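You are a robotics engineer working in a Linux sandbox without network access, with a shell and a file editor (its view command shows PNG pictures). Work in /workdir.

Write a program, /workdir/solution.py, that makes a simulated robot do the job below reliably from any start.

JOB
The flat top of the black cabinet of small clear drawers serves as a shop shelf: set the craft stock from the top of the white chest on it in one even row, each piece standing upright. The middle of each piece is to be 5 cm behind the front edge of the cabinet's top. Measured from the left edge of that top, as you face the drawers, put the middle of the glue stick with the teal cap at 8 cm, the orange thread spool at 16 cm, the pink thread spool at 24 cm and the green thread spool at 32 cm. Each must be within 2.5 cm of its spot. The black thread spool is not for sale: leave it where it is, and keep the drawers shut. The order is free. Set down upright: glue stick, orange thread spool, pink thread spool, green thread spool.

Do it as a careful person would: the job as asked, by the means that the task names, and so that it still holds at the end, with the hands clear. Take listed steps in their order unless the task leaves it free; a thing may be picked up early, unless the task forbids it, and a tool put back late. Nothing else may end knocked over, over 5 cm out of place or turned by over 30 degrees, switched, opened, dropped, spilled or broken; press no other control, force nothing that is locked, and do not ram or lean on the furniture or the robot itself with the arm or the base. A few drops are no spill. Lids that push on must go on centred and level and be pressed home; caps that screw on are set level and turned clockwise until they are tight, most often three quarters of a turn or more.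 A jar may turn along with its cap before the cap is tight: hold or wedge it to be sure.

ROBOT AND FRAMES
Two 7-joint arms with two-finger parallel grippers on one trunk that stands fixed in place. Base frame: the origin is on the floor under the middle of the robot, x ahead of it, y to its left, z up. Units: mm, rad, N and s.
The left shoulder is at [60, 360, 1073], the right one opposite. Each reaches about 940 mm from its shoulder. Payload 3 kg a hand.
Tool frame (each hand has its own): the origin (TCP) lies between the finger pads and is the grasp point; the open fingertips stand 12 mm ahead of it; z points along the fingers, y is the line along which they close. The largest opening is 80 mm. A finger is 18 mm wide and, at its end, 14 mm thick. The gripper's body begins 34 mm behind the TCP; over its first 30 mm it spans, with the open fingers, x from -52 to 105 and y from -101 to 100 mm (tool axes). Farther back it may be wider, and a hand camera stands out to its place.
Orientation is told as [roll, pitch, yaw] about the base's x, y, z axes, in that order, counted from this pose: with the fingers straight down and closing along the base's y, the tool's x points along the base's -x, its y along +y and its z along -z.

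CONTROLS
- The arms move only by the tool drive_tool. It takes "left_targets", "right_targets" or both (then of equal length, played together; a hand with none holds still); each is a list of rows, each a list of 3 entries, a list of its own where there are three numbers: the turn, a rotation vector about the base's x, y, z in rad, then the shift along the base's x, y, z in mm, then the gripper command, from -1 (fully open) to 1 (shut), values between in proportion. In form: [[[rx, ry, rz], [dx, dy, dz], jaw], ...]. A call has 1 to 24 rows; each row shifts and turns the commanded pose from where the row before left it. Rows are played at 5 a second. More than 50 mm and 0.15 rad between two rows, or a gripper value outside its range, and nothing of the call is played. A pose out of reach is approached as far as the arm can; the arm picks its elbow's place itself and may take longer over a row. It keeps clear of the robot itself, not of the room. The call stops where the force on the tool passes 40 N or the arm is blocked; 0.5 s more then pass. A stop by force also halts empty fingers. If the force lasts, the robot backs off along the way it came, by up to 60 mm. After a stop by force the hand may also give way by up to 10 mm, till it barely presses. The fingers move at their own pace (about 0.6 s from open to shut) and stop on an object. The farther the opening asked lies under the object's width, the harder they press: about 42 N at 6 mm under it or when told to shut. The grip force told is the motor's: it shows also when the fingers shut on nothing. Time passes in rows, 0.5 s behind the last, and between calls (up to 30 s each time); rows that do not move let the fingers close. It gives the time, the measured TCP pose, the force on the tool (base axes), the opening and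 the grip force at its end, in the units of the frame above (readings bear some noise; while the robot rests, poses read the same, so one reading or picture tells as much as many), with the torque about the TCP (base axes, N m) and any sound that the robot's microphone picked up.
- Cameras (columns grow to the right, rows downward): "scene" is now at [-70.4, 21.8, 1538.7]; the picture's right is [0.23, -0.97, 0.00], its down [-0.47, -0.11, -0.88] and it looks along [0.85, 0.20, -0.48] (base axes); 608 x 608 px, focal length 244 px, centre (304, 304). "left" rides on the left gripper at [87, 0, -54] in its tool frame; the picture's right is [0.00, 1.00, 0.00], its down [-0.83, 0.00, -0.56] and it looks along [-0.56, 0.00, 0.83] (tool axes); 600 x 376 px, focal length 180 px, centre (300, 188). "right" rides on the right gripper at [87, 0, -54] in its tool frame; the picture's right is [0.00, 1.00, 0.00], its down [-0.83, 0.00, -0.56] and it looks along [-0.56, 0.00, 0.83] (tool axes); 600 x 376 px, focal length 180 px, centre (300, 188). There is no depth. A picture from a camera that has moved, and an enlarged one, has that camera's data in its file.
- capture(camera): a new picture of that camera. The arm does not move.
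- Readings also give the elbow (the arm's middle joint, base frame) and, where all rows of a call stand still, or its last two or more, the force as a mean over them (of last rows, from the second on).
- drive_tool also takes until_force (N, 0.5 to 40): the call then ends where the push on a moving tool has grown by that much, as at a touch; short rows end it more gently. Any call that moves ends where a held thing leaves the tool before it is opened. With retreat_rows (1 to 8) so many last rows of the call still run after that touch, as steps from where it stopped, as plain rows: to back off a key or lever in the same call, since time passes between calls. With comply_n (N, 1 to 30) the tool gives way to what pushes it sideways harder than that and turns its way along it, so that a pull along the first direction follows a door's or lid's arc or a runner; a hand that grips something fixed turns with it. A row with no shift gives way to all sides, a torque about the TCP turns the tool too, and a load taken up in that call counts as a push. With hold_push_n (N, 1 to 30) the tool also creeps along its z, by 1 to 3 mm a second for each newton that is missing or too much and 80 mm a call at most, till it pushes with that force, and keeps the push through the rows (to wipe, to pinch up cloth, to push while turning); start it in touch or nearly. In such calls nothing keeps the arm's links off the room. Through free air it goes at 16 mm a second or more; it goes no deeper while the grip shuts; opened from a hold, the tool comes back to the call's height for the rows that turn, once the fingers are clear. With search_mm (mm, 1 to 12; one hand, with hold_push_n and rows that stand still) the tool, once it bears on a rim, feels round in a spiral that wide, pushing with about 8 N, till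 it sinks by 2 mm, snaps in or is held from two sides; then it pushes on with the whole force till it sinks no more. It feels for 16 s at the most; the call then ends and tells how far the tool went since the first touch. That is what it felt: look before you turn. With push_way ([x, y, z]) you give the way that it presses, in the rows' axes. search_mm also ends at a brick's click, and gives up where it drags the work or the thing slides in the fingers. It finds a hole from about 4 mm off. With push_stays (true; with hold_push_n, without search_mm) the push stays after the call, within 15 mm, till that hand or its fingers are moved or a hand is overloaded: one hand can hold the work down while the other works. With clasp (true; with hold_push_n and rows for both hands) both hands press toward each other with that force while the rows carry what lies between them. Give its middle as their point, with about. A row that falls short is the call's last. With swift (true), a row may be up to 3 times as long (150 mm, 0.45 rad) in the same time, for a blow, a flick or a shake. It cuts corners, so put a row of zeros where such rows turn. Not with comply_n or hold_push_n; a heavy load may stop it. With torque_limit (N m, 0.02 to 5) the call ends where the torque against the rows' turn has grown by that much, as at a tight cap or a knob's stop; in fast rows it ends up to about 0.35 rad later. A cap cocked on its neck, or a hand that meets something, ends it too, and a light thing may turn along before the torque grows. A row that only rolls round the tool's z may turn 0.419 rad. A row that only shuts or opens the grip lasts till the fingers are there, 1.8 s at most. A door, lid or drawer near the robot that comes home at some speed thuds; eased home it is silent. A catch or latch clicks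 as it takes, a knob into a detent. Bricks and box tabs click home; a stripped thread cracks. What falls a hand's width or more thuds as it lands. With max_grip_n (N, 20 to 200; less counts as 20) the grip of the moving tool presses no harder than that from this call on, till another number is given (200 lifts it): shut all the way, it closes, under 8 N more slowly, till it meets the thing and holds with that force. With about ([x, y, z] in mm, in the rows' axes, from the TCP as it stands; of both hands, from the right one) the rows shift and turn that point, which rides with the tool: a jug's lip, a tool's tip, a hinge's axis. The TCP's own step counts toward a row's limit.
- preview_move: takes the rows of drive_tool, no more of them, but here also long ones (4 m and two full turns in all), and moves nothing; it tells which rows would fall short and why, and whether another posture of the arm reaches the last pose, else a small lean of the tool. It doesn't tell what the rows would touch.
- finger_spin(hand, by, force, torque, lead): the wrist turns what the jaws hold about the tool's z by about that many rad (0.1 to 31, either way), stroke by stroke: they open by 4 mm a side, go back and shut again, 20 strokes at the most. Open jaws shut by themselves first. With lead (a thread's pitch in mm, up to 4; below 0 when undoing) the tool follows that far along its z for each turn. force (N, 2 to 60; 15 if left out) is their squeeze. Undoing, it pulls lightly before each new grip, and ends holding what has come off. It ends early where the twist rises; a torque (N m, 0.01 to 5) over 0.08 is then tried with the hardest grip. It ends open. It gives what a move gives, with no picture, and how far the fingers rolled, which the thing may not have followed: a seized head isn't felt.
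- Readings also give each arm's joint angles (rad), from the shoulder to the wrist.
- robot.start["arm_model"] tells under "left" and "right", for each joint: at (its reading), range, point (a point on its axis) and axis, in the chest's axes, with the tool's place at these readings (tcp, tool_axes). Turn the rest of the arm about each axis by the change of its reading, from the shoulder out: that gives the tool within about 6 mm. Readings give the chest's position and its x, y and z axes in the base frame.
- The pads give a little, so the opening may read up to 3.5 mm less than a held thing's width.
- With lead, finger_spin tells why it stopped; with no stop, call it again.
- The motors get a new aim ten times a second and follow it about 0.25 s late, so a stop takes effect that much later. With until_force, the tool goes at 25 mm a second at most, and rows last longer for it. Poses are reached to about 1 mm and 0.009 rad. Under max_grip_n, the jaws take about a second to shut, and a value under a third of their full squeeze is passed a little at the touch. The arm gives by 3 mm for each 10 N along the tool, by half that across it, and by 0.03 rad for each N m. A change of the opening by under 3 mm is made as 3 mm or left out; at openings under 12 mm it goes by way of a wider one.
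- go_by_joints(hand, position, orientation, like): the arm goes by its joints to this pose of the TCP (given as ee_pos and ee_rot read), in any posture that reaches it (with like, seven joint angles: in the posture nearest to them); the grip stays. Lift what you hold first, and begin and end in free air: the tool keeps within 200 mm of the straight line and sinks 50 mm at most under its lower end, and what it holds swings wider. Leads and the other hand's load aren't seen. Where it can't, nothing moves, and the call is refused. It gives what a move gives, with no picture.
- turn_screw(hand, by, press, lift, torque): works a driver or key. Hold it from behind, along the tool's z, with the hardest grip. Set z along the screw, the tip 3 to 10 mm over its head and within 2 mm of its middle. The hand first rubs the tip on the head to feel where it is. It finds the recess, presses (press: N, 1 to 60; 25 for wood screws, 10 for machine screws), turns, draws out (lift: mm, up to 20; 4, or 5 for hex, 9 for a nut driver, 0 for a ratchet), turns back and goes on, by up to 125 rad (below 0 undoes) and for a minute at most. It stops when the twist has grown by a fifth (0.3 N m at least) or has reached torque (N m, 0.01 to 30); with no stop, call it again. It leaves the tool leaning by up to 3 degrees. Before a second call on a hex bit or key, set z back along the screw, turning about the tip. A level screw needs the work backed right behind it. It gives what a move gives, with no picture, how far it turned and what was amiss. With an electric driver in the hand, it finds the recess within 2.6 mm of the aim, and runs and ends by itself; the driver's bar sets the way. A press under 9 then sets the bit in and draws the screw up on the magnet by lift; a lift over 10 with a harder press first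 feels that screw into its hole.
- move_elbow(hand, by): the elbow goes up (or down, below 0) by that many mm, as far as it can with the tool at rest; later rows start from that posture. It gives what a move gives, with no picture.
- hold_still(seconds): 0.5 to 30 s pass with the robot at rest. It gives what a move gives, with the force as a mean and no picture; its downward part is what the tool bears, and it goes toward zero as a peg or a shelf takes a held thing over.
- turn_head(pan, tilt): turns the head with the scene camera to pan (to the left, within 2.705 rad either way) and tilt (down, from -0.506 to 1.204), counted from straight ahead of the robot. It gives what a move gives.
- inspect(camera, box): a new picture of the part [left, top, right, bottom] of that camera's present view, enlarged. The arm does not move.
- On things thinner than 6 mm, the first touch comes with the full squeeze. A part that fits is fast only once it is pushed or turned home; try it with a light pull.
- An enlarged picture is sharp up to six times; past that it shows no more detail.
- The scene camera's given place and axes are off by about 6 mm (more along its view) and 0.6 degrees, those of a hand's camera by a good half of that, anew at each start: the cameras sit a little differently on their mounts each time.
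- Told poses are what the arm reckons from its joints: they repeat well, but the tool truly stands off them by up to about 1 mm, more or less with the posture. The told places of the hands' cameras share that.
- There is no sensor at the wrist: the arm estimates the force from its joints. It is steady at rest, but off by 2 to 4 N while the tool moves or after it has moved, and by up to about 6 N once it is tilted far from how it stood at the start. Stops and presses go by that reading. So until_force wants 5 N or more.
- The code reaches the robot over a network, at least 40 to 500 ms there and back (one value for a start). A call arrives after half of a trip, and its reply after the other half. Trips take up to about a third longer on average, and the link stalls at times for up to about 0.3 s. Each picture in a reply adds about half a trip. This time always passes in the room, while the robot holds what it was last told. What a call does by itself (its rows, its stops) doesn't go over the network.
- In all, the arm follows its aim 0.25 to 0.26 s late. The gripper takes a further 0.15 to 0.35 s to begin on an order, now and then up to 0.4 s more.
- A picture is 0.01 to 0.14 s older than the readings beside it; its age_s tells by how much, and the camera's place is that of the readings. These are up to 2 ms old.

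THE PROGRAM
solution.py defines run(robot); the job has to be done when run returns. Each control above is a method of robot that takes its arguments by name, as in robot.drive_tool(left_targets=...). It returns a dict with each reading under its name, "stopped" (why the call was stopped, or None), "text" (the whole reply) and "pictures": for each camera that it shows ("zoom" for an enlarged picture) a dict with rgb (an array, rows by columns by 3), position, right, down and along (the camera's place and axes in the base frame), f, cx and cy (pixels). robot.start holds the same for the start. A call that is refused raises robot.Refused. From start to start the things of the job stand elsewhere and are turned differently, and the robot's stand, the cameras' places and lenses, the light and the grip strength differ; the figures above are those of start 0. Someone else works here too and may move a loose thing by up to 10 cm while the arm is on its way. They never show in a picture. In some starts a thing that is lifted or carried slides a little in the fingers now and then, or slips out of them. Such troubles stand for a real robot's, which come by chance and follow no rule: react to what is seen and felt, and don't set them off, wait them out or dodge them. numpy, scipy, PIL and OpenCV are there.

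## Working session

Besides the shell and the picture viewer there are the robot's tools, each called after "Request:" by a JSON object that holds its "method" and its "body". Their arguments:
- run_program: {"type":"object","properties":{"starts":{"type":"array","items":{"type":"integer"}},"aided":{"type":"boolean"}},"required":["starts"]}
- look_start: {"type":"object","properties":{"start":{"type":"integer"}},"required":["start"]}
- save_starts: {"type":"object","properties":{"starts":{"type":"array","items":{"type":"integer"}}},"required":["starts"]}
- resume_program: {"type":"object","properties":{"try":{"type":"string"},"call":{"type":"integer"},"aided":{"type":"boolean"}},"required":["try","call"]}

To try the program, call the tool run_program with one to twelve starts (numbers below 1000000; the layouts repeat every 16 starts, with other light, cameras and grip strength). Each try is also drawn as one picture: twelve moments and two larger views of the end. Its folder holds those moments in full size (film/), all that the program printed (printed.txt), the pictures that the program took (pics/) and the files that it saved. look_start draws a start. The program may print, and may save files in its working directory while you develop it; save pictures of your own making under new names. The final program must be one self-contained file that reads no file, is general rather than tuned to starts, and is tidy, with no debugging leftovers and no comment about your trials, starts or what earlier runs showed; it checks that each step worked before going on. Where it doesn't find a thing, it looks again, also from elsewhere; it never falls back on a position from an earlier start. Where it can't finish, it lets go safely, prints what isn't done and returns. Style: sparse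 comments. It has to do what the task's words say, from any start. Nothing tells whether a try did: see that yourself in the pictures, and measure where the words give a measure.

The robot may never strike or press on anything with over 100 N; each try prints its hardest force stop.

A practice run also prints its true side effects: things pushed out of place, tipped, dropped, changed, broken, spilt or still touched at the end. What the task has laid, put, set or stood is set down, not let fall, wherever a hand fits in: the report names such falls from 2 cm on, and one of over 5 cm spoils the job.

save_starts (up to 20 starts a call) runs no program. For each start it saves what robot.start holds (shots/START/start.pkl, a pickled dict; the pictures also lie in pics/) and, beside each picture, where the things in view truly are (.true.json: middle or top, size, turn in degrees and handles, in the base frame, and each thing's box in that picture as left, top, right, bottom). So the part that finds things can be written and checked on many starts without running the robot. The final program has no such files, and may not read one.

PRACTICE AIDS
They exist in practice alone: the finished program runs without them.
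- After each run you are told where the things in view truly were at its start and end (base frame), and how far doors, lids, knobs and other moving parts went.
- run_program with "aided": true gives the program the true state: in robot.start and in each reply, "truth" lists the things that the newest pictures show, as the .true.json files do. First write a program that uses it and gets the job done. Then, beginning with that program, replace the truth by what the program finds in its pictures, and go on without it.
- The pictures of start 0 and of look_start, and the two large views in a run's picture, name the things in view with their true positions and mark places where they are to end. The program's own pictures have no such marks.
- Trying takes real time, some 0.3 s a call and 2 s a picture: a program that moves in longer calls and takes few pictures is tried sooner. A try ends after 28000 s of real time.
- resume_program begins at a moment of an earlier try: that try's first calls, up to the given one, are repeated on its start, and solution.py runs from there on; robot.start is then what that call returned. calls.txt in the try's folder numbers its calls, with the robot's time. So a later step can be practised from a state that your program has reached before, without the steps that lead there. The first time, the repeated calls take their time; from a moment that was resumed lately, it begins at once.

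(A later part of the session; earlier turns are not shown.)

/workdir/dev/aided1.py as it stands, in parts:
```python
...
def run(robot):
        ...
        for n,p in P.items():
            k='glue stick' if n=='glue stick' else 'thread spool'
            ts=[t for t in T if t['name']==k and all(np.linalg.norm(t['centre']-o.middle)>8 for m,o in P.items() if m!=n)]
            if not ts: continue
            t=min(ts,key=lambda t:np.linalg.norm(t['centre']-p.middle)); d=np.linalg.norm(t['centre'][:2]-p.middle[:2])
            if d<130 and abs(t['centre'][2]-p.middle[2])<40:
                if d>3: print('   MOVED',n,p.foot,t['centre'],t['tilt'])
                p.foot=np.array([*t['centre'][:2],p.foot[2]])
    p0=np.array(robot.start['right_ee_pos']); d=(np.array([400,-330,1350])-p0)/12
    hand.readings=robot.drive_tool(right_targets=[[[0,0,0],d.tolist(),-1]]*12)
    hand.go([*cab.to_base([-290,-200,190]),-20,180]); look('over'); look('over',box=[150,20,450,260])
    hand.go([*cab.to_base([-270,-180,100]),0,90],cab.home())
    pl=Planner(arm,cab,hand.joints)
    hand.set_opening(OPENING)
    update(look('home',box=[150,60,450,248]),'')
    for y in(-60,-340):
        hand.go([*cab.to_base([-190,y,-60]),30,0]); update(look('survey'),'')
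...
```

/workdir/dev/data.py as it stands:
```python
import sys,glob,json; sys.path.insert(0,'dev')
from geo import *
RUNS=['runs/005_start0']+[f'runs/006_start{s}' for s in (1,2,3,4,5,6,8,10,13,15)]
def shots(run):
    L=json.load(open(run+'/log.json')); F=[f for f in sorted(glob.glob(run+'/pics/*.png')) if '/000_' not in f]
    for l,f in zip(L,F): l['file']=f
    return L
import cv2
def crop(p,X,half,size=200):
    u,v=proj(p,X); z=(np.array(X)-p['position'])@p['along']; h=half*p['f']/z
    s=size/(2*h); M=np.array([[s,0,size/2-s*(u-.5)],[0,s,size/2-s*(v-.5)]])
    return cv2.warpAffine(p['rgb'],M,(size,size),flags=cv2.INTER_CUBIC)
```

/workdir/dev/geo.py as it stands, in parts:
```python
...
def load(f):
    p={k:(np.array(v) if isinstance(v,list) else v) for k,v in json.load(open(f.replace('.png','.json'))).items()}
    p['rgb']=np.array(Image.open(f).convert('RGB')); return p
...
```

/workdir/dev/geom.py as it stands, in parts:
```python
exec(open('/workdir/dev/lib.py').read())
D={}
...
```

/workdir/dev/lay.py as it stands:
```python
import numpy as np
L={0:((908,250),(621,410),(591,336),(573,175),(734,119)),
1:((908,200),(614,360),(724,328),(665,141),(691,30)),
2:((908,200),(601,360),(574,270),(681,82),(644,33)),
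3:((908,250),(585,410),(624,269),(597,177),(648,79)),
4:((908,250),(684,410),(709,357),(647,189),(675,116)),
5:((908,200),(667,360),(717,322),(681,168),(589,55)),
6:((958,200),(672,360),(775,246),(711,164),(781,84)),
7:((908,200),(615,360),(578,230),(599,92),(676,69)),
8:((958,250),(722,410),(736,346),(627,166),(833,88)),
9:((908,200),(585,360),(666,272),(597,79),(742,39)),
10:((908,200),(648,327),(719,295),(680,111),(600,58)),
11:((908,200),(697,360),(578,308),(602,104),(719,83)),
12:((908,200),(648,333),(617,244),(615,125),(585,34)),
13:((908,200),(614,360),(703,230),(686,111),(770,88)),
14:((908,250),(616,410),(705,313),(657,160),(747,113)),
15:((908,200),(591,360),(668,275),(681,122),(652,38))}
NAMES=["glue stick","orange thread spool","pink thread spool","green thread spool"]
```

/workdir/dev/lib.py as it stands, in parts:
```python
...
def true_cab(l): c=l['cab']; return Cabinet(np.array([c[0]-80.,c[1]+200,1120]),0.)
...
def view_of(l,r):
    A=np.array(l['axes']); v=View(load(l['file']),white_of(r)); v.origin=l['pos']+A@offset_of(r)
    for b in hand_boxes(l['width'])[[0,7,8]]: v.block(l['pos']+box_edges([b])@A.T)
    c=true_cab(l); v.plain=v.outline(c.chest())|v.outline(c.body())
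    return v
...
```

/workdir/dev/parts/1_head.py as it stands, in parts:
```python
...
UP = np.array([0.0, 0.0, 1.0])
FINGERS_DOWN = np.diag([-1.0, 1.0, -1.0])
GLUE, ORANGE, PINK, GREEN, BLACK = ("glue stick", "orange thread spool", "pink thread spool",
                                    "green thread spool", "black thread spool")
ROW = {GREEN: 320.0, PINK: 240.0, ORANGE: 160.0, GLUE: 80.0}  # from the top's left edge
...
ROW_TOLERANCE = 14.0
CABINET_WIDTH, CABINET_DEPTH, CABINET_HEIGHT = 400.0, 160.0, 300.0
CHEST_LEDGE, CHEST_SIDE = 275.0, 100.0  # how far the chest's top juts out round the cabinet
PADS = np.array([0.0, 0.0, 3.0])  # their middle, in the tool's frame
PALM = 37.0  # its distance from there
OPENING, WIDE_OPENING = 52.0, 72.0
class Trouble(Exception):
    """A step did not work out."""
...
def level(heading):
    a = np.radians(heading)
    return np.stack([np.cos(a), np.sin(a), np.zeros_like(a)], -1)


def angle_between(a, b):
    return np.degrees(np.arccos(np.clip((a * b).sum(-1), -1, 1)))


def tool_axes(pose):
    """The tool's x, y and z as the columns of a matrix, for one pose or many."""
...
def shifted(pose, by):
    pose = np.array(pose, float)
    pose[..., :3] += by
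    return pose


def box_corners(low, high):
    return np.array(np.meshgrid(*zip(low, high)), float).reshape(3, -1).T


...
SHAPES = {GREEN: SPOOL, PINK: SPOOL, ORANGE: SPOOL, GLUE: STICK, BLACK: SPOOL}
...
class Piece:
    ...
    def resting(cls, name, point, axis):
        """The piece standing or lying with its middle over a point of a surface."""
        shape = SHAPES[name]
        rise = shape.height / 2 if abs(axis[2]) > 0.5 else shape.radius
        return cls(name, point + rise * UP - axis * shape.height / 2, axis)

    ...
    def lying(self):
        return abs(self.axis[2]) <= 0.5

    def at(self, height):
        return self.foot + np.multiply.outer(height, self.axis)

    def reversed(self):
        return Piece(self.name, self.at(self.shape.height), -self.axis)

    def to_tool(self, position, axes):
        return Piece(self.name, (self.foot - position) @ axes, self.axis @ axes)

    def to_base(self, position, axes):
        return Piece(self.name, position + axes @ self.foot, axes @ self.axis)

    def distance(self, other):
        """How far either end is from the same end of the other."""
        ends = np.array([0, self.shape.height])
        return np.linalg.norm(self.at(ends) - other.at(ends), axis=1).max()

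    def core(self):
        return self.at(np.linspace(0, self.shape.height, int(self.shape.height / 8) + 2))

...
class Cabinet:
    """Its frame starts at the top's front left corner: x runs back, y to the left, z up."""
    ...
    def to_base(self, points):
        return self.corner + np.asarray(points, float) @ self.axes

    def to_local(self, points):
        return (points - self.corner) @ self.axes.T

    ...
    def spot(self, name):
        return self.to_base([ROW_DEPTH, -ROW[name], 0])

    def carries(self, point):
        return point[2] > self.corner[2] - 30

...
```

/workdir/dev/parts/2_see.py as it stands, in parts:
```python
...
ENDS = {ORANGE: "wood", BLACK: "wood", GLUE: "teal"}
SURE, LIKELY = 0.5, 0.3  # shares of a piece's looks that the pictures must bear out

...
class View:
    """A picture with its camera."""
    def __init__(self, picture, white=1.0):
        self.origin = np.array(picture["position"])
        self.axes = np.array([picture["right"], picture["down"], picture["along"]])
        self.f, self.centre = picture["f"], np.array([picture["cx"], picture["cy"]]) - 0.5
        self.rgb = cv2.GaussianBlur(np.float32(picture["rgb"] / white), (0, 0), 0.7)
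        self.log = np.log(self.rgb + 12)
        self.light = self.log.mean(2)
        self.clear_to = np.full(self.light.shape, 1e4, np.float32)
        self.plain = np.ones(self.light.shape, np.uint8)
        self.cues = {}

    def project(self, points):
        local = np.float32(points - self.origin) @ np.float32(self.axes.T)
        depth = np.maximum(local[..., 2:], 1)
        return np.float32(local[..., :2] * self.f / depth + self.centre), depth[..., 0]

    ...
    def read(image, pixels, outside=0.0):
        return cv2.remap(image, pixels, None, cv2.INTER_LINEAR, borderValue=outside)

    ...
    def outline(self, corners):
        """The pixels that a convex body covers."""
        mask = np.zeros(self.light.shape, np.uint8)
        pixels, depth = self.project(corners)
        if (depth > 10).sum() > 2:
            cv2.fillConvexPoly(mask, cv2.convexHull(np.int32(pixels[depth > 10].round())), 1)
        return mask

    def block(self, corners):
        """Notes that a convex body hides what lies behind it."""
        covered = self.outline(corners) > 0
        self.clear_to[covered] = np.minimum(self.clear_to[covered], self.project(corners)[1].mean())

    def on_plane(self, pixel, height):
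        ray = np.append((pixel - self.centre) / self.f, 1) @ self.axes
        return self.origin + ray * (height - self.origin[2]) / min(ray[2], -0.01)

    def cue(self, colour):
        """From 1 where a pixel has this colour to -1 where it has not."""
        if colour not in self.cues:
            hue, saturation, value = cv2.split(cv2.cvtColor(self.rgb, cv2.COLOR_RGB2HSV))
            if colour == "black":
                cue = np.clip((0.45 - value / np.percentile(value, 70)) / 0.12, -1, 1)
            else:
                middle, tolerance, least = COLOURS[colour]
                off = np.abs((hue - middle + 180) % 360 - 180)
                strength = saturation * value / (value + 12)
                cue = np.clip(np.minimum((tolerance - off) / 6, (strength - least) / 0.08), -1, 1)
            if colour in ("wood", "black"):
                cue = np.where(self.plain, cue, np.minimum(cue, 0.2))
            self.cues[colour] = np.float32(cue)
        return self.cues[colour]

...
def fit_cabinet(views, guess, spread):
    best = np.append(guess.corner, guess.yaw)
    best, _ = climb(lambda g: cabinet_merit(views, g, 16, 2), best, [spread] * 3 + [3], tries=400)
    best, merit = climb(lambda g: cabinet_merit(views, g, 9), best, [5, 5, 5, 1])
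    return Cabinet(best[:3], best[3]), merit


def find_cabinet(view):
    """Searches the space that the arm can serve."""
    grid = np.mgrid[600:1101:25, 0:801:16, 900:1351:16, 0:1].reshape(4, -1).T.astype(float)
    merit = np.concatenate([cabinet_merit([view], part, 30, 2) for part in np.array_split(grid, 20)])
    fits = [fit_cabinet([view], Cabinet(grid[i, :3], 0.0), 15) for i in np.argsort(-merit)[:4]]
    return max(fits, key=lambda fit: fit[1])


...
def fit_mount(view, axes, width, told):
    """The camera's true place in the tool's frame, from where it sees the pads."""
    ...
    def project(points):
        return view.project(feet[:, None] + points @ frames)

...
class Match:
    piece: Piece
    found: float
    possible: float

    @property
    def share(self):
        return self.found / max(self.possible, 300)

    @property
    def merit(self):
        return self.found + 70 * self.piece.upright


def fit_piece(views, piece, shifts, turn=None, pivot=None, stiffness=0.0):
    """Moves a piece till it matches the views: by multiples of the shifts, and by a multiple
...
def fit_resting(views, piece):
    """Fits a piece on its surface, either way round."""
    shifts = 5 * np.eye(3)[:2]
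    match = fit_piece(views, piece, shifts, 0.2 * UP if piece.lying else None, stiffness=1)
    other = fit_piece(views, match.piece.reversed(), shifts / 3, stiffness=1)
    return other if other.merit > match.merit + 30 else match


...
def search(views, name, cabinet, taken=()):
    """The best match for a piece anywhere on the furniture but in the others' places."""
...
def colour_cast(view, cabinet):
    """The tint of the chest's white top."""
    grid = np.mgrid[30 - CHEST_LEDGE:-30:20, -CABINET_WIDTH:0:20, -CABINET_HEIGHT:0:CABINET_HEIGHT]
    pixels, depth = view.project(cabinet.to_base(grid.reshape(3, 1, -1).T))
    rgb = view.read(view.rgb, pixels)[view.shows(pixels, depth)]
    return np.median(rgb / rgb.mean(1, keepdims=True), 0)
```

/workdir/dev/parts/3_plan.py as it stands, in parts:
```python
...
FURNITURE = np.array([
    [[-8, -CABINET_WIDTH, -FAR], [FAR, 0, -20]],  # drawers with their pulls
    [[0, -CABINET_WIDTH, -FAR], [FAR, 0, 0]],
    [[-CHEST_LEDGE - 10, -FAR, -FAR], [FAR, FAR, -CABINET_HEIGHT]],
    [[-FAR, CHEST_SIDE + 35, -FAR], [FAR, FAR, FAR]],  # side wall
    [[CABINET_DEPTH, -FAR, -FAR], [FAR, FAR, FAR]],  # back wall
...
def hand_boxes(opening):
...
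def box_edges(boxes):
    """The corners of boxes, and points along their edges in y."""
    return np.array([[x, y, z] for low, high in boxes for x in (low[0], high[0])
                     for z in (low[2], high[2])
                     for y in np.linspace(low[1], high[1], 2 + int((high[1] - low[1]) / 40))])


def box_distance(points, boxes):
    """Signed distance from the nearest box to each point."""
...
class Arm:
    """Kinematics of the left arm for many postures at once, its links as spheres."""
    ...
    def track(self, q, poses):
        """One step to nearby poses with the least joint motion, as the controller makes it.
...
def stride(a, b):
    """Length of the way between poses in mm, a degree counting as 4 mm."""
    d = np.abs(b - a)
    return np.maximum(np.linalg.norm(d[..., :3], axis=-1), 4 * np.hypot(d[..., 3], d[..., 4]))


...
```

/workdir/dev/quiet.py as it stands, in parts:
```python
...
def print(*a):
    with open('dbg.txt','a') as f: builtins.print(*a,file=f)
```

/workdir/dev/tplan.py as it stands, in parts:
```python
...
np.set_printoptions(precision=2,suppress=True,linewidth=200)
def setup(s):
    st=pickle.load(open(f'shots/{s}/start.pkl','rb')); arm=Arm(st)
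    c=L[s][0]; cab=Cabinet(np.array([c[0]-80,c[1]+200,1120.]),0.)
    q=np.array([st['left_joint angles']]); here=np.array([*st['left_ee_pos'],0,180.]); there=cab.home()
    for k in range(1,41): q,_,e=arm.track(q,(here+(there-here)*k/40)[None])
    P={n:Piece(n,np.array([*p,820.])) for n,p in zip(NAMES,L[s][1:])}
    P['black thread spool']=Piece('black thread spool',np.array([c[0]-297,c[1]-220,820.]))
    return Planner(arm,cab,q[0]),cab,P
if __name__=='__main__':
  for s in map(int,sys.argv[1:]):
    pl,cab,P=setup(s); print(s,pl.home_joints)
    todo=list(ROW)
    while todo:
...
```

View /workdir/dev/m.png

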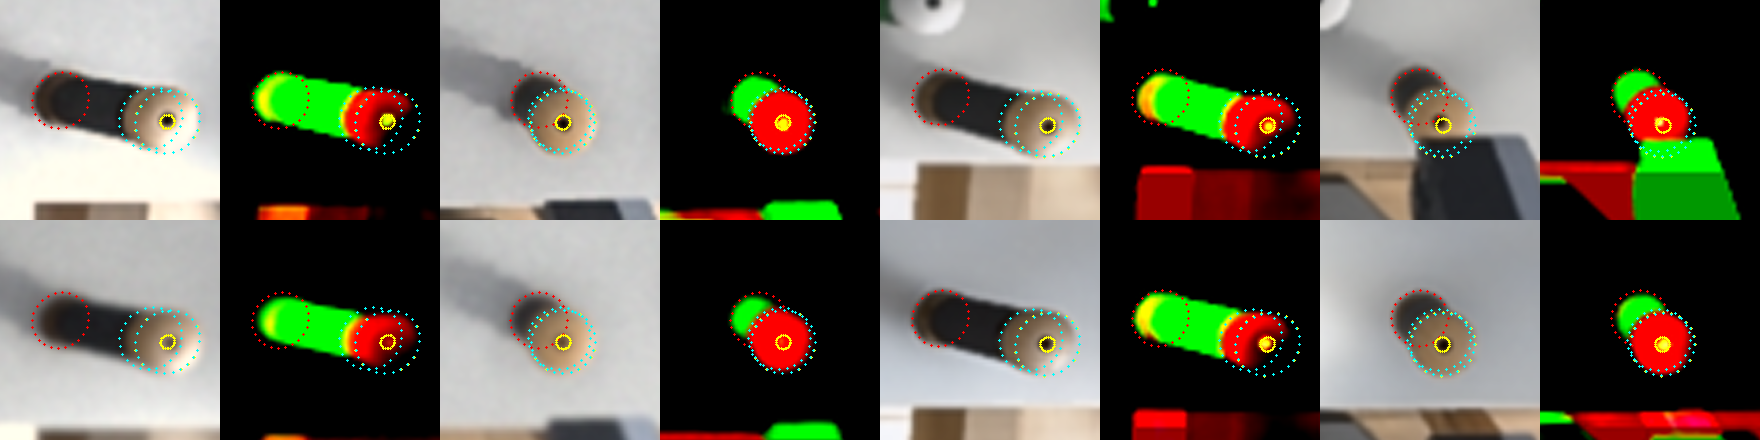

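```bash
cd /workdir; sed -i '/^@dataclass$/,$d' dev/parts/3_plan.py; tail -8 dev/parts/3_plan.py; cat >> dev/parts/3_plan.py <<'E'
@dataclass
class Way:
    """Waypoints from home to where a piece is taken or set down. The last one before that
    pose is `loaded` with the piece in the hand and `empty` without."""
    home: np.ndarray
    far: np.ndarray
    loaded: np.ndarray
    pose: np.ndarray
    empty: np.ndarray
    held: Piece  # in the tool's frame
    room: float = 0.0
    merit: float = 0.0

    @property
    def opening(self):
        return opening_for(self.held)

    @property
    def kind(self):
        return tuple(np.round(self.held.axis, 2) + 0.0)

    def shift(self, by):
        self.loaded, self.pose, self.empty = shifted([self.loaded, self.pose, self.empty], by)


def opening_for(held):
    return WIDE_OPENING if abs(held.axis[1]) > 0.5 else OPENING


@dataclass
class Move:
    pick: Way
    place: Way
    goal: Piece

    @property
    def room(self):
        return min(self.pick.room, self.place.room)


class Planner:
    ROOMY, ENOUGH, LEAST = 18.0, 9.0, 4.0  # clearances in mm
    TILTS = np.arange(-45, 81, 5.0)

    def __init__(self, arm, cabinet, home_joints):
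        self.arm, self.cabinet, self.home_joints = arm, cabinet, home_joints

    def way_to(self, pose, held):
        home = self.cabinet.home(np.clip(pose[3], 0, 65))
        if self.cabinet.carries(pose):
            return Way(home, shifted(pose, [-110, 0, 45] @ self.cabinet.axes), shifted(pose, 22 * UP),
                       pose, shifted(pose, -60 * tool_axes(pose)[:, 2]), held)
        over = shifted(pose, 60 * UP)
        return Way(home, shifted(pose, 120 * UP), over, pose, over, held)

    def hand_room(self, poses, others, opening):
        boxes, axes = hand_boxes(opening), tool_axes(poses)
        edges = poses[:, None, :3] + box_edges(boxes) @ axes.transpose(0, 2, 1)
        # The surfaces' heights are known better than anything else: count them as roomier.
        room = box_distance(self.cabinet.to_local(edges) + 3 * UP, FURNITURE).min(1)
        for piece in others:
            near = np.linalg.norm(poses[:, :3] - piece.middle, axis=1) < 230
            if near.any():
                skin = (piece.skin() - poses[near, None, :3]) @ axes[near]
                room[near] = np.minimum(room[near], box_distance(skin, boxes).min(1))
        return room

    def arm_room(self, centres, others):
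        room = box_distance(self.cabinet.to_local(centres), FURNITURE)
        for piece in others:
            gap = np.linalg.norm(centres[:, :, None] - piece.core()[::2], axis=3).min(2)
            room = np.minimum(room, gap - piece.shape.radius)
        return (room - self.arm.radii).min(1) - 10

    def path_room(self, paths, joints, others, opening):
        """Least clearance along each path, or less where the arm comes near its limits."""
        q, room = np.tile(joints, (len(paths), 1)), np.full(len(paths), self.ROOMY)
        stops = paths.transpose(1, 0, 2)
        for here, there in zip(stops, stops[1:]):
            n = int(stride(here, there).max() / 30) + 1
            for k in range(1, n + 1):
                live = room > 0
                if not live.any():
                    return room
                poses = (here + (there - here) * k / n)[live]
                q[live], centres, ease = self.arm.track(q[live], poses)
                room[live] = np.min([room[live], self.hand_room(poses, others, opening),
                                     self.arm_room(centres, others),
                                     self.ENOUGH + 20 * (ease - 1)], 0)
        return room

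    def clearest(self, ways, others):
        """The best of the ways for each kind of hold."""
        best = {}
        for opening in {way.opening for way in ways}:
            group = [way for way in ways if way.opening == opening]
            room = self.hand_room(np.array([way.pose for way in group]), others, opening)
            group = [way for way, r in zip(group, room) if r >= self.LEAST]
            if not group:
                continue
            paths = np.array([[self.cabinet.home(), way.home, way.far, way.loaded, way.pose]
                              + [way.empty] * int(self.cabinet.carries(way.pose)) for way in group])
            for way, room in zip(group, self.path_room(paths, self.home_joints, others, opening)):
                x, y, _ = way.pose[:3] - self.arm.points[0]
                way.room = room
                way.merit -= abs(way.pose[4] - np.degrees(np.arctan2(y, x))) / 25
                rival = best.get(way.kind)
                if room >= self.LEAST and not (rival and rival.room + rival.merit > room + way.merit):
                    best[way.kind] = way
        return best

    def turns(self, headings):
        return np.array([[0, 0, 0, tilt, heading] for tilt in self.TILTS for heading in headings])

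    def headings(self, piece):
        if piece.lying:
            along = np.degrees(np.arctan2(piece.axis[1], piece.axis[0]))
            return [h for h in along + np.arange(-180, 361, 90) if -50 <= h <= 230]
        if self.cabinet.carries(piece.middle):
            return np.arange(-30, 46, 7.5)
        return np.arange(-45, 226, 15.0)

    def picks(self, piece):
        """Ways to take a piece by its sides or, if it is short and lying, by its ends."""
        ways, shape = [], piece.shape
        for pose in self.turns(self.headings(piece)):
            axes = tool_axes(pose)
            by_ends = abs(axes[:, 1] @ piece.axis) > 0.5
            if by_ends and shape.height > WIDE_OPENING - 20:
                continue
            height = shape.height / 2 if by_ends or piece.axis[2] < -0.5 else shape.grip
            pose[:3] = piece.at(height) + 3 * UP * piece.lying - axes @ PADS
            held = piece.to_tool(pose[:3], axes)
            if held.lowest(UP) > PADS[2] - PALM + 7:
                ways.append(self.way_to(pose, held))
        return ways

    def places(self, held, goal, lean):
        """Ways to set a held piece down, leaning by so many degrees at most."""
        poses, ways = self.turns(self.headings(goal)), []
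        askew = angle_between(tool_axes(poses) @ held.axis, goal.axis)
        for pose, angle in zip(poses[askew <= lean], askew[askew <= lean]):
            turned = held.to_base(np.zeros(3), tool_axes(pose))
            pose[:3] = *(goal.foot - turned.foot)[:2], goal.lowest(UP) - turned.lowest(UP)
            ways.append(self.way_to(pose, held))
            ways[-1].merit = -angle / 2
        return ways

    def place(self, held, goal, others):
        ways = self.clearest(self.places(held, goal, held.shape.lean), others)
        return next(iter(ways.values()), None)

    def move(self, piece, goal, others):
        """The best way to bring a piece to a goal, or None."""
        picks = self.picks(piece)
        lean = 1 if piece.upright and goal.upright else piece.shape.lean
        holds = {way.kind: way.held for way in picks}
        places = self.clearest([way for held in holds.values()
                                for way in self.places(held, goal, lean)], others)
        picks = self.clearest([way for way in picks if way.kind in places], others)
        moves = [Move(pick, places[kind], goal) for kind, pick in picks.items()]
        return max(moves, default=None, key=lambda move: move.room + move.pick.merit / 2
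                   + move.place.merit - abs(move.place.pose[3] - BEST_TILT) / 10)

    def stages(self, name, others, near):
        """Free places in the middle of the chest, with the piece standing or else lying."""
        points = self.cabinet.to_base([[x, y, -CABINET_HEIGHT] for x in (-200, -160)
                                       for y in range(-340, -39, 30)])
        for axis in (UP, *level(np.array([180.0, 135.0, 90.0]))):
            free = []
            for point in points:
                stage = Piece.resting(name, point, axis)
                gap = min([120] + [stage.gap(other) for other in others])
                if gap > 35:
                    free.append((np.linalg.norm(stage.middle - near) / 10 - gap, stage))
            yield from (stage for _, stage in sorted(free, key=lambda f: f[0])[:5:2])

    def detour(self, piece, goal, others):
        """A move to a place on the chest from which the goal is easier to reach, or None."""
        fallback = None
        for stage in self.stages(piece.name, others, piece.middle):
            move = self.move(piece, stage, others) if stage.distance(piece) > 25 else None
            if move and self.move(stage, goal, others):
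                return move
            if move and not fallback and piece.axis[2] < stage.axis[2] - 0.5:
                fallback = move
        return fallback


BEST_TILT = 45
E
cat > dev/parts/4_motion.py <<'E'


# ---------------------------------------------------------------- the hand and its camera

class Hand:
    """The left hand: drives it through poses and keeps its newest readings."""
    FAST, CARRYING, SLOW = 30.0, 20.0, 12.0  # mm a row

    def __init__(self, robot):
        self.robot, self.readings, self.opening = robot, robot.start, 80.0

    @property
    def position(self):
        return np.array(self.readings["left_ee_pos"])

    @property
    def axes(self):
        return Rotation.from_euler("xyz", self.readings["left_ee_rot"]).as_matrix() @ FINGERS_DOWN

    @property
    def pose(self):
        _, y, z = self.axes.T
        heading = (np.degrees(np.arctan2(y[0], -y[1])) + 90) % 360 - 90
        tilt = np.degrees(np.arctan2(z @ level(heading), -z[2]))
        return np.array([*self.position, tilt, heading])

    @property
    def joints(self):
        return np.array(self.readings["left_joint angles"])

    @property
    def width(self):
        return self.readings["left_grip_width"]

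    @property
    def gripping(self):
        return self.opening == 0 and self.width > 8

    def play(self, poses, **options):
        """One row to each pose. Gives the reason of a stop, or None."""
        for part in np.array_split(poses, (len(poses) + 23) // 24):
            position, axes, rows = self.position, self.axes, []
            for pose in part:
                turn = Rotation.from_matrix(tool_axes(pose) @ axes.T).as_rotvec()
                rows.append([turn.tolist(), (pose[:3] - position).tolist(), 1 - self.opening / 40])
                position, axes = pose[:3], tool_axes(pose)
            self.readings = self.robot.drive_tool(left_targets=rows, **options)
            if self.readings["stopped"] or stride(self.pose, part[-1]) > 15:
                return self.readings["stopped"] or "out of reach"
        return None

    def go(self, *waypoints, step=None):
        """Through the waypoints, slowing at each of them."""
        step = step or (self.CARRYING if self.gripping else self.FAST)
        poses, here = [], self.pose
        for there in waypoints:
            n = int(np.ceil(1.3 * max(stride(here, there), 0.1) / step))
            share = np.arange(1, n + 1) / n
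            share -= 0.3 * np.sin(2 * np.pi * share) / (2 * np.pi)
            poses += list(here + np.outer(share, there - here))
            here = there
        stopped = self.play(np.array(poses))
        if stopped:
            raise Trouble(f"the hand stopped on its way: {stopped}")

    def feel_down(self, height):
        """Sinks to a height at most, till it touches something. Tells whether it did."""
        depth = self.position[2] - height
        drops = np.linspace(0, depth, max(int(depth / 2), 1) + 1)[1:]
        poses = shifted(np.tile(self.pose, (len(drops), 1)), -np.outer(drops, UP))
        return self.play(poses, until_force=6) is not None

    def set_opening(self, opening):
        if opening != self.opening:
            self.opening = opening
            still = [[0, 0, 0], [0, 0, 0], 1 - opening / 40]
            self.readings = self.robot.drive_tool(left_targets=[still] * 3)


class Eye:
    """The left hand's camera."""

    def __init__(self, hand, cabinet):
        self.hand, self.cabinet = hand, cabinet
        self.mount, self.white = None, 1.0

    def picture(self, area=None):
        """The whole picture, or an enlarged one of the part that shows some points."""
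        hand = self.hand
        hand.readings = hand.robot.capture(camera="left")
        picture = hand.readings["pictures"]["left"]
        if area is None:
            return picture
        pixels, size = View(picture).project(area)[0], picture["rgb"].shape[1::-1]
        box = np.clip([pixels.min(0) - 10, pixels.max(0) + 10], 0, size).astype(int)
        hand.readings = hand.robot.inspect(camera="left", box=box.ravel().tolist())
        return hand.readings["pictures"]["zoom"]

    def calibrate(self):
        view, hand = View(self.picture()), self.hand
        told = (view.origin - hand.position) @ hand.axes
        mount, merit = fit_mount(view, hand.axes, hand.width, told)
        self.mount = mount if merit > 0.5 and np.linalg.norm(mount - told) < 14 else told

    def view(self, area=None):
        view, hand = View(self.picture(area), self.white), self.hand
        view.origin = hand.position + hand.axes @ self.mount
        gap = hand.width / 2
        pad = box_corners([-9, gap, -6], [9, gap + 12, 11])
        finger = np.vstack([box_corners([-10, gap + 8, -6], [10, gap + 16, -6]),
                            box_corners([-10, gap + 16, -34], [10, gap + 32, -34])])
        palm = box_corners([-22, -102, -60], [22, 102, -34])
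        for part in (palm, pad, finger, pad * [1, -1, 1], finger * [1, -1, 1]):
            view.block(hand.position + part @ hand.axes.T)
        view.mark_furniture(self.cabinet)
        return view

    def in_hand(self, view, held):
        """Fits the held piece, which can slide along the pads and turn between them."""
        position, axes = self.hand.position, self.hand.axes
        match = fit_piece([view], held.to_base(position, axes), axes.T * [[4], [0.7], [4]],
                          0.2 * axes[:, 1], position + axes @ PADS, stiffness=12)
        return match.piece.to_tool(position, axes) if match.share > LIKELY else held
E
cat > dev/parts/5_job.py <<'E'


# ---------------------------------------------------------------- the job

class Changed(Trouble):
    """Something is not where the plan took it to be, but it is known where it is now."""


class Job:
    MOST_STEPS = 45

    def __init__(self, robot):
        self.robot, self.hand = robot, Hand(robot)
        self.cabinet = self.eye = self.planner = None
        self.pieces, self.goals = {}, {}
        self.held = None  # the piece in the hand, in the tool's frame
        self.goal = self.place = None  # where it is to go, and the way there
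        self.trail = []  # waypoints that lead back toward home
        self.doubted = set()
        self.surveyed = False

    # -- getting to know the scene

    def park_right_hand(self):
        step = (np.array([400, -330, 1350]) - self.robot.start["right_ee_pos"]) / 14
        self.hand.readings = self.robot.drive_tool(right_targets=[[[0, 0, 0], step.tolist(), -1]] * 14)

    def spot_cabinet(self):
        for pan in (None, 0.25, 0.6, -0.1):
            if pan is not None:
                self.robot.turn_head(pan=pan, tilt=0.5)
            cabinet, merit = find_cabinet(View(self.robot.capture(camera="scene")["pictures"]["scene"]))
            if merit > 0.35:
                return cabinet
        raise Trouble("the cabinet was not found")

    def measure_cabinet(self, views, spread):
        cabinet, merit = fit_cabinet(views, self.cabinet, spread)
        if merit < 0.2:
            raise Trouble("the hand's camera could not measure the cabinet")
        self.cabinet.corner, self.cabinet.yaw = cabinet.corner, cabinet.yaw

    def prepare(self):
        self.park_right_hand()
        cabinet = self.cabinet = self.spot_cabinet()
        self.eye = Eye(self.hand, cabinet)
        self.hand.go(cabinet.pose(-290, -200, 190, -20, 180))
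        self.eye.calibrate()
        overview = self.eye.view(np.vstack([cabinet.body(), cabinet.chest()]))
        self.measure_cabinet([overview], 12)
        self.eye.white = colour_cast(overview, cabinet)
        self.hand.go(cabinet.pose(-270, -180, 100, 0, 90), cabinet.home())
        chest, top = self.chest_views(), self.top_views([-200])
        self.measure_cabinet([overview, *chest, *top], 4)
        self.planner = Planner(Arm(self.robot.start), cabinet, self.hand.joints)
        self.goals = {name: Piece(name, cabinet.spot(name)) for name in ROW}
        self.survey(chest, top)

    def views_from(self, poses, area):
        views = []
        for pose in poses:
            self.hand.go(pose)
            views.append(self.eye.view(self.cabinet.to_base(box_corners(*area))))
        self.hand.go(self.cabinet.home())
        return views

    def chest_views(self):
        ledge = ([-CHEST_LEDGE, -CABINET_WIDTH - CHEST_SIDE, -CABINET_HEIGHT],
                 [0, CHEST_SIDE, 70 - CABINET_HEIGHT])
        return self.views_from([self.cabinet.pose(-190, y, -60, 24) for y in (-60, -340)], ledge)

    def top_views(self, sideways, beyond=0):
        top = ([0, -CABINET_WIDTH - beyond, -3 * beyond], [CABINET_DEPTH, beyond, 90])
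        return self.views_from([self.cabinet.pose(-90, y, 130, 55) for y in sideways], top)

    def survey(self, chest=None, top=None):
        """Finds all pieces afresh, from home."""
        groups = [chest or self.chest_views(), top or self.top_views([-200])]
        self.pieces = {}
        self.collect(groups)
        if len(self.pieces) < len(SHAPES):
            self.collect([[view] for view in groups[0] + self.top_views([-5, -430], CHEST_SIDE)])
        if BLACK in self.pieces and self.pieces[BLACK].upright:
            self.goals[BLACK] = self.pieces[BLACK]
        self.surveyed = True

    def collect(self, groups):
        for name in SHAPES:
            if name not in self.pieces:
                matches = [search(views, name, self.cabinet, self.others(name)) for views in groups]
                best = max(filter(None, matches), key=lambda match: match.merit, default=None)
                if best:
                    self.pieces[name] = best.piece

    def others(self, name):
        return [piece for piece in self.pieces.values() if piece.name != name]

    def look(self, way):
        """Checks the piece in the hand and those near the end of a way against a new picture."""
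        view, target, changes = self.eye.view(), way.held.name, []
        if self.held:
            self.held = self.eye.in_hand(view, self.held)
            view.block(self.held.to_base(self.hand.position, self.hand.axes).skin())
        nearby = [piece for piece in self.pieces.values()
                  if self.cabinet.carries(piece.middle) == self.cabinet.carries(way.pose)]
        for piece in sorted(nearby, key=lambda piece: view.project(piece.middle)[1]):
            match = self.find_again(view, piece)
            if match.share > (LIKELY if piece.name == target else SURE):
                moved = match.piece.distance(piece)
                near = np.linalg.norm(match.piece.middle - way.pose[:3]) < 250
                if moved > 9 and near:
                    changes.append(piece.name)
                if moved > 9 or piece.name == target:
                    self.pieces[piece.name] = match.piece
                view.block(match.piece.skin())
            elif piece.name == target or (match.possible > 400 and match.share < 0.1
                                          and (target, piece.name) not in self.doubted):
                self.doubted.add((target, piece.name))
                raise Trouble(f"the {piece.name} is not where it was")
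        if changes:
            raise Changed(f"the {changes[0]} has moved")

    def find_again(self, view, piece):
        match = fit_resting([view], piece)
        if match.share < GOOD:
            elsewhere = search([view], piece.name, self.cabinet, self.others(piece.name))
            if (elsewhere and elsewhere.share > max(SURE, match.share + 0.15)
                    and np.linalg.norm(elsewhere.piece.middle - piece.middle) < 150):
                return elsewhere
        return match

    # -- moving pieces

    def misplaced(self):
        return [name for name, goal in self.goals.items() if name in self.pieces
                and self.pieces[name].distance(goal) > ROW_TOLERANCE]

    def next_move(self):
        self.planner.home_joints = self.hand.joints
        jobs = [(self.pieces[name], self.goals[name], self.others(name)) for name in self.misplaced()]
        moves = []
        for job in jobs:
            moves += filter(None, [self.planner.move(*job)])
            if moves and moves[-1].room >= Planner.ENOUGH:
                break
        if moves:
            return max(moves, key=lambda move: move.room)
        return next(filter(None, (self.planner.detour(*job) for job in jobs)), None)

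    def take(self, way):
        hand, name = self.hand, way.held.name
        hand.set_opening(way.opening)
        for stop in ("far", "empty", "pose"):
            hand.go(getattr(way, stop), step=Hand.SLOW if stop == "pose" else None)
            self.trail = [way.empty, way.far] if stop == "pose" else [way.far]
            self.look(way)
            assumed = way.held.to_base(way.pose[:3], tool_axes(way.pose))
            way.shift(self.pieces[name].middle - assumed.middle)
        if stride(hand.pose, way.pose) > 2:
            hand.go(way.pose, step=Hand.SLOW)
        hand.set_opening(0)
        if not hand.gripping:
            raise Trouble(f"the fingers missed the {name}")
        self.held, self.trail = way.held, [way.far]
        del self.pieces[name]
        hand.go(way.loaded, way.far)

    def check_hold(self, way):
        self.look(way)
        if not self.hand.gripping:
            raise Trouble(f"the {way.held.name} left the fingers")
        if (angle_between(self.held.axis, way.held.axis) > 0.8 * way.held.shape.lean
                or np.linalg.norm(self.held.foot - way.held.foot) > 8):
            raise Changed(f"the {way.held.name} slid in the fingers")

    def plan_place(self):
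        """A new way for the piece as it sits in the hand: to its goal, or else to the chest."""
        others = self.others(self.held.name)
        for goal in (self.goal, *self.planner.stages(self.held.name, others, self.hand.position)):
            way = self.planner.place(self.held, goal, others)
            if way:
                self.goal, self.place = goal, way
                return
        raise Trouble(f"there is no place for the {self.held.name}")

    def put(self):
        if self.place is None:
            self.plan_place()
        hand, way, name = self.hand, self.place, self.held.name
        self.place = None
        same_level = self.trail and self.cabinet.carries(self.trail[0]) == self.cabinet.carries(way.far)
        direct = same_level and self.planner.path_room(
            np.array([[hand.pose, way.far]]), hand.joints, self.others(name), 30)[0] >= Planner.ENOUGH
        self.trail = []
        hand.go(*([way.far] if direct else [way.home, way.far]))
        self.trail = [way.far]
        self.check_hold(way)
        hand.go(way.loaded)
        self.trail = [way.loaded, way.far]
        self.check_hold(way)
        self.touch_down(way)
        self.check_hold(way)
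        hand.set_opening(way.opening)
        self.held, self.pieces[name], self.trail = None, self.goal, [way.empty, way.far]
        hand.go(way.empty, step=Hand.SLOW)
        self.trail = [way.far]
        self.look(way)
        self.retreat()

    def touch_down(self, way):
        hand, height = self.hand, way.pose[2]
        hand.go(shifted(way.pose, 12 * UP), step=Hand.SLOW)
        touched = hand.feel_down(height - 10)
        if touched and hand.gripping and hand.position[2] > height + 4:
            touched = hand.feel_down(height - 10)
        if not touched:
            raise Trouble(f"the {way.held.name} did not touch down")

    def retreat(self):
        """Back along the trail, and on to home unless a piece is still to be set down."""
        hand = self.hand
        if self.held and not hand.gripping:
            self.held, self.surveyed = None, False
        if not self.held and hand.opening == 0:
            hand.set_opening(OPENING)
        if len(self.trail) > 1:
            hand.go(self.trail[0], step=Hand.SLOW)
            del self.trail[0]
        if self.held and self.trail:
            hand.go(*self.trail)
        else:
            hand.go(*self.trail, self.cabinet.home())
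            self.trail = []

    def work(self):
        """One step at a time, each planned from what was last seen."""
        settled, astray = True, False
        for _ in range(self.MOST_STEPS):
            try:
                if astray:
                    self.retreat()
                    astray = False
                if self.held:
                    self.put()
                    continue
                if not self.surveyed:
                    self.survey()
                    settled = True
                move = self.next_move()
                if move:
                    settled, self.goal, self.place = False, move.goal, move.place
                    self.take(move.pick)
                elif settled:
                    return
                else:
                    self.surveyed = False
            except Trouble as trouble:
                print(trouble)
                astray, self.place = True, None
                self.surveyed &= isinstance(trouble, Changed)

    def let_go(self):
        """Sets down what is still held, wherever it can, and withdraws."""
        if self.hand.gripping and self.hand.feel_down(self.cabinet.corner[2] - CABINET_HEIGHT):
            self.hand.set_opening(OPENING)
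            self.held = None
        self.retreat()

    def report(self):
        for name in ROW:
            if name not in self.pieces:
                print(f"Not done: the {name} was not found.")
        for name in self.misplaced():
            print(f"Not done: the {name} is not standing in its place.")


def run(robot):
    job = Job(robot)
    try:
        job.prepare()
        job.work()
        job.let_go()
    except (Trouble, robot.Refused) as trouble:
        print(f"Stopped: {trouble}")
    job.report()
E
python3 - <<'E'
s=open('/workdir/dev/parts/1_head.py').read()
s=s.replace('''    def reversed(self):''','''    def lowest(self, up):
        along = self.axis @ up
        return (self.foot @ up + min(along, 0) * self.shape.height
                - self.shape.radius * np.sqrt(max(1 - along ** 2, 0)))

    def reversed(self):''').replace("def lowest(self, up):\n        along = self.axis @ up\n        return (self.foot @ up","def lowest(self):\n        along = self.axis[2]\n        return (self.foot[2]").replace("    def lowest(self):","    @property\n    def lowest(self):")
open('/workdir/dev/parts/1_head.py','w').write(s)
s=open('/workdir/dev/parts/3_plan.py').read().replace(".lowest(UP)",".lowest")
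open('/workdir/dev/parts/3_plan.py','w').write(s)
s=open('/workdir/dev/parts/2_see.py').read()
s=s.replace("        self.plain = np.ones(self.light.shape, np.uint8)\n        self.cues = {}","        self.telling, self.cues = {}, {}")
s=s.replace('''    def on_plane(self''','''    def mark_furniture(self, cabinet):
        """Wood and black only tell of a spool where the background is neither."""
        chest, body = self.outline(cabinet.chest()), self.outline(cabinet.body())
        self.telling = {"wood": chest | body, "black": chest > body}

    def on_plane(self''')
s=s.replace('''            if colour in ("wood", "black"):
                cue = np.where(self.plain, cue, np.minimum(cue, 0.2))
            self.cues[colour] = np.float32(cue)''','''            self.cues[colour] = np.float32(np.where(self.telling.get(colour, True), cue,
                                                    np.minimum(cue, 0.2)))''')
s=s.replace("SURE, LIKELY = 0.5, 0.3 ","GOOD, SURE, LIKELY = 0.65, 0.5, 0.3 ")
open('/workdir/dev/parts/2_see.py','w').write(s)
s=open('/workdir/dev/lib.py').read()
s=s.replace("c=true_cab(l); v.plain=v.outline(c.chest())|v.outline(c.body())","v.mark_furniture(true_cab(l))")
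s+='''
def setup(s):
    st=pickle.load(open(f'/workdir/shots/{s}/start.pkl','rb')); arm=Arm(st)
    c=LAY[s][0]; cab=Cabinet(np.array([c[0]-80,c[1]+200,1120.]),0.)
    q=np.array([st['left_joint angles']]); here=np.array([*st['left_ee_pos'],0,180.])
    for there in (cab.pose(-290,-200,190,-20,180),cab.pose(-270,-180,100,0,90),cab.home()):
        for k in range(1,21): q,_,e=arm.track(q,(here+(there-here)*k/20)[None])
        here=there
    P={n:Piece(n,np.array([*p,820.])) for n,p in zip(NAMES,LAY[s][1:])}
    P[BLACK]=Piece(BLACK,np.array([c[0]-297,c[1]-220,820.]))
    return Planner(arm,cab,q[0]),cab,P
'''
open('/workdir/dev/lib.py','w').write(s)
exec(s)
np.set_printoptions(precision=0)
for s in range(16):
    pl,cab,P=setup(s); todo=list(ROW); o=[]; t=time.time()
    while todo:
        ms=[]
        for n in todo:
            m=pl.move(P[n],Piece(n,cab.spot(n)),[p for k,p in P.items() if k!=n])
            if m: ms.append(m)
            if m and m.room>=9: break
        if not ms: o.append('STUCK'); break
        m=max(ms,key=lambda m:m.room); n=m.goal.name; o.append(f'{n[:3]} {m.room:.0f} {m.pick.pose[3:]}{m.place.pose[4]:.0f}'); P[n]=m.goal; todo.remove(n)
    print(s,*o,round(time.time()-t,1),sep=' | ')
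E
```

```text
def stride(a, b):
    """Length of the way between poses in mm, a degree counting as 4 mm."""
    d = np.abs(b - a)
    return np.maximum(np.linalg.norm(d[..., :3], axis=-1), 4 * np.hypot(d[..., 3], d[..., 4]))


0 | gre 14 [45.  0.]-15 | pin 14 [45.  0.]-8 | ora 14 [45. 15.]-8 | glu 16 [60. 30.]8 | 2.5
1 | gre 14 [35. 60.]-22 | pin 14 [ 45. -15.]-15 | ora 11 [25.  0.]0 | glu 18 [60. 30.]0 | 2.5
2 | ora 14 [45. 15.]-8 | glu 18 [60. 30.]0 | pin 5 [25. 15.]-15 | gre 8 [ 35. 225.]0 | 3.3
3 | pin 14 [45.  0.]-8 | gre 14 [ 30. 225.]0 | ora 14 [45. 15.]0 | glu 17 [60. 30.]8 | 2.3
4 | gre 14 [40. 30.]-15 | pin 14 [45.  0.]-8 | ora 14 [45. 75.]0 | glu 17 [60. 30.]8 | 1.5
5 | gre 14 [ 45. -15.]-22 | pin 14 [45.  0.]-15 | ora 9 [55. 75.]-8 | glu 18 [60. 30.]0 | 1.5
6 | gre 14 [50. 45.]-15 | pin 14 [45.  0.]-15 | ora 14 [45. 15.]-8 | glu 18 [60. 30.]0 | 1.3
7 | gre 14 [40. 75.]-22 | pin 14 [45.  0.]-15 | ora 14 [45.  0.]-8 | glu 18 [60. 30.]0 | 1.7
8 | gre 11 [ 55. -15.]-15 | pin 14 [45.  0.]-8 | ora 14 [45. 45.]-8 | glu 18 [60. 30.]0 | 1.4
9 | gre 14 [45.  0.]-22 | pin 14 [ 45. -15.]-15 | ora 14 [45. 60.]-8 | glu 18 [60. 30.]0 | 1.6
10 | gre 14 [ 45. -15.]-22 | pin 14 [ 45. -15.]-15 | glu 18 [60. 30.]0 | ora 7 [45. 15.]8 | 1.9
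11 | gre 14 [ 40. -30.]-22 | pin 14 [ 45. -15.]-15 | ora 14 [45. 15.]-8 | glu 18 [60. 30.]0 | 1.6
12 | gre 14 [ 45. -15.]-22 | pin 14 [45.  0.]-15 | ora 14 [45.  0.]-8 | glu 18 [60. 30.]0 | 1.7
13 | pin 14 [45.  0.]-15 | gre 14 [45.  0.]0 | ora 14 [45.  0.]-8 | glu 18 [60. 30.]0 | 1.9
14 | gre 14 [40.  0.]-15 | pin 14 [45.  0.]-8 | ora 14 [45. 45.]0 | glu 17 [60. 30.]8 | 1.5
15 | pin 15 [30. 30.]-15 | ora 14 [45. 60.]-8 | glu 18 [60. 30.]0 | gre 5 [ 40. -30.]0 | 2.7
```

```bash
cd /workdir; cat > dev/debug.py <<'E'


import builtins, json, time
np.set_printoptions(precision=1, suppress=True, linewidth=200)
_log=[]
def dbg(*a):
    with open('dbg.txt','a') as f: builtins.print(*a,file=f)
def print(*a):
    dbg('!!',*a); builtins.print(*[str(x)[:90] for x in a])
def _things(r):
    t=r.get('truth')
    if isinstance(t,dict): t=t.get('things',t)
    return [x for x in (t or []) if x['name'] in('thread spool','glue stick')]
def _wrap(cls,name,after,before=None):
    f=getattr(cls,name)
    def g(self,*a,**k):
        if before: before(self,*a,**k)
        r=None
        try:
            r=f(self,*a,**k); return r
        finally: after(self,r,*a,**k)
    setattr(cls,name,g)
def _fmt(p): return f"{p.name[:3]} {p.middle} {np.round(p.axis*100)}"
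def _view(self,r,area=None):
    h=self.hand; _log.append(dict(zoom=area is not None,pose=h.pose.tolist(),pos=h.position.tolist(),axes=h.axes.tolist(),width=h.width,mount=self.mount.tolist(),white=np.broadcast_to(self.white,3).tolist(),corner=self.cabinet.corner.tolist(),yaw=self.cabinet.yaw,truth=_things(h.readings),clock=h.readings['clock'],cam=h.readings['pictures']['zoom' if area is not None else 'left']['position'].tolist() if hasattr(h.readings['pictures']['zoom' if area is not None else 'left']['position'],'tolist') else h.readings['pictures']['zoom' if area is not None else 'left']['position']))
    json.dump(_log,open('log.json','w'))
_wrap(Eye,'view',_view)
def _look(self,r,way):
    h=self.hand; n=way.held.name; T=_things(h.readings); s=''
    p=self.held.to_base(h.position,h.axes) if self.held else self.pieces.get(n)
    if T and p:
        t=min(T,key=lambda t:np.linalg.norm(t['centre']-p.middle)); s=f"true {t['centre']} tilt {t['tilt']} intool {(t['centre']-h.position)@h.axes}"
    if self.held: s=f"held dmid {self.held.middle-way.held.middle} ang {angle_between(self.held.axis,way.held.axis):.0f} "+s
    dbg(f"  look#{len(_log)-1} t{h.readings['clock']:.0f}",h.pose.round(),f"w{h.width}",_fmt(p) if p else None,s)
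_wrap(Job,'look',_look)
_wrap(Job,'survey',lambda self,r,*a,**k: dbg('survey',*[_fmt(p)+' |' for p in self.pieces.values()]))
_wrap(Job,'measure_cabinet',lambda self,r,*a,**k: dbg('cabinet',self.cabinet.corner,round(self.cabinet.yaw,1),'mount',self.eye.mount))
_wrap(Job,'next_move',lambda self,m: dbg('move',*( (m.goal.name,f'room {m.pick.room:.0f} {m.place.room:.0f}',m.pick.pose,m.place.pose) if m else ('none',)),f"t{self.hand.readings['clock']:.0f}"))
_wrap(Job,'touch_down',lambda self,r,way: dbg('  touch',self.hand.position-way.pose[:3],self.hand.readings['left_contact_force']))
def _play(self,r,poses,**k):
    if r and not k: dbg('  STOP',r,self.pose,self.width,self.joints)
    elif self.opening==0 and self.readings['left_gripper_force']<15: dbg('  weak grip',self.readings['left_gripper_force'],self.width,self.pose)
_wrap(Hand,'play',_play)
E
cat > dev/build.sh <<'E'
#!/bin/bash
cd /workdir; cat dev/parts/*.py > solution.py; [ "$1" = final ] || cat dev/debug.py $1 >> solution.py; python3 -c "import ast;ast.parse(open('solution.py').read())"; wc -l solution.py
E
chmod +x dev/build.sh; dev/build.sh
```

```text
1264 solution.py
```

Request:
{"method": "run_program", "body": {"starts": [1], "aided": true}}

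```text
start 1: the program crashed; ended at 8 s after 4 calls; force stops 0; side effects: none; picture: runs/009_start1/film.png
truly, at the start (base frame, mm): glue stick middle [614.0, 360.0, 861.0], turned -90.0 degrees; button cabinet top top [908.0, 200.0, 1120.0], turned -90.0 degrees; thread spool middle [724.0, 328.0, 841.0], turned 146.0 degrees; thread spool middle [665.0, 141.0, 841.0], turned 170.0 degrees; thread spool middle [691.0, 30.0, 841.0], turned -172.0 degrees
truly, at the end (base frame, mm): glue stick middle [614.0, 360.0, 861.0], turned -90.0 degrees; button cabinet top top [908.0, 200.0, 1120.0], turned -90.0 degrees; thread spool middle [724.0, 328.0, 841.0], turned 146.0 degrees; thread spool middle [665.0, 141.0, 841.0], turned 170.0 degrees; thread spool middle [691.0, 30.0, 841.0], turned -172.0 degrees; knitting pattern book middle [875.0, 200.0, 1543.0], turned -90.0 degrees; pattern book front half middle [875.0, 200.0, 1549.0], turned to -0.0 degrees (shut 0.0, open 180.0); part-used ball of yarn middle [820.0, -10.0, 1561.0], turned 50.0 degrees; top third button cabinet drawer middle [903.0, 151.0, 1068.0], slid to 0.0 (shut 0.0, open 125.0); top second button cabinet drawer middle [903.0, 248.0, 1068.0], slid to 0.0 (shut 0.0, open 125.0); glue stick cap middle [614.0, 360.0, 900.0], turned -90.0 degrees
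truly, parts that move: pattern book front half turns from 0 (shut) to 180 (open) degrees: -0 at the start, -0 to -0 on the way, -0 at the end; top third button cabinet drawer slides from 0 (shut) to 125 (open) mm: 0 at the start, 0 to 0 on the way, 0 at the end; top second button cabinet drawer slides from 0 (shut) to 125 (open) mm: 0 at the start, 0 to 0 on the way, 0 at the end
Traceback (most recent call last):
  File "solution.py", line 1216, in run
    job.prepare()
    ~~~~~~~~~~~^^
  File "solution.py", line 984, in prepare
    self.eye.calibrate()
    ~~~~~~~~~~~~~~~~~~^^
  File "solution.py", line 914, in calibrate
    told = (view.origin - hand.position) @ hand.axes
                          ^^^^^^^^^^^^^
  File "solution.py", line 827, in position
    return np.array(self.readings["left_ee_pos"])
                    ~~~~~~~~~~~~~^^^^^^^^^^^^^^^
KeyError: 'left_ee_pos'
```

```bash
cd /workdir; python3 - <<'E'
s=open('dev/parts/4_motion.py').read()
a=s.index('        hand = self.hand\n        hand.readings = hand.robot.capture'); b=s.index('    def calibrate')
s=s[:a]+'''        robot = self.hand.robot
        picture = robot.capture(camera="left")["pictures"]["left"]
        if area is None:
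            return picture
        pixels, size = View(picture).project(area)[0], picture["rgb"].shape[1::-1]
        box = np.clip([pixels.min(0) - 10, pixels.max(0) + 10], 0, size).astype(int)
        return robot.inspect(camera="left", box=box.ravel().tolist())["pictures"]["zoom"]

'''+s[b:]
open('dev/parts/4_motion.py','w').write(s)
s=open('dev/debug.py').read()
a=s.index('def _view'); b=s.index("_wrap(Eye,'view'")
s=s[:a]+'''_last={}
class _Spy:
    def __init__(s,r): s._r=r
    def __getattr__(s,n):
        f=getattr(s._r,n)
        if n not in('capture','inspect'): return f
        def g(**k):
            r=f(**k); _last['r']=r; _last['n']=_last.get('n',-1)+1; return r
        return g
_run=run
def run(robot): _run(_Spy(robot))
def _view(self,r,area=None):
    h=self.hand; _log.append(dict(n=_last['n'],pose=h.pose.tolist(),pos=h.position.tolist(),axes=h.axes.tolist(),width=h.width,mount=self.mount.tolist(),white=np.broadcast_to(self.white,3).tolist(),corner=self.cabinet.corner.tolist(),yaw=self.cabinet.yaw,truth=_things(_last['r']),clock=h.readings['clock']))
    json.dump(_log,open('log.json','w'))
'''+s[b:]
s=s.replace("T=_things(h.readings); s=''","T=_things(_last['r']); s=''")
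open('dev/debug.py','w').write(s)
E
dev/build.sh
```

```text
1273 solution.py
```

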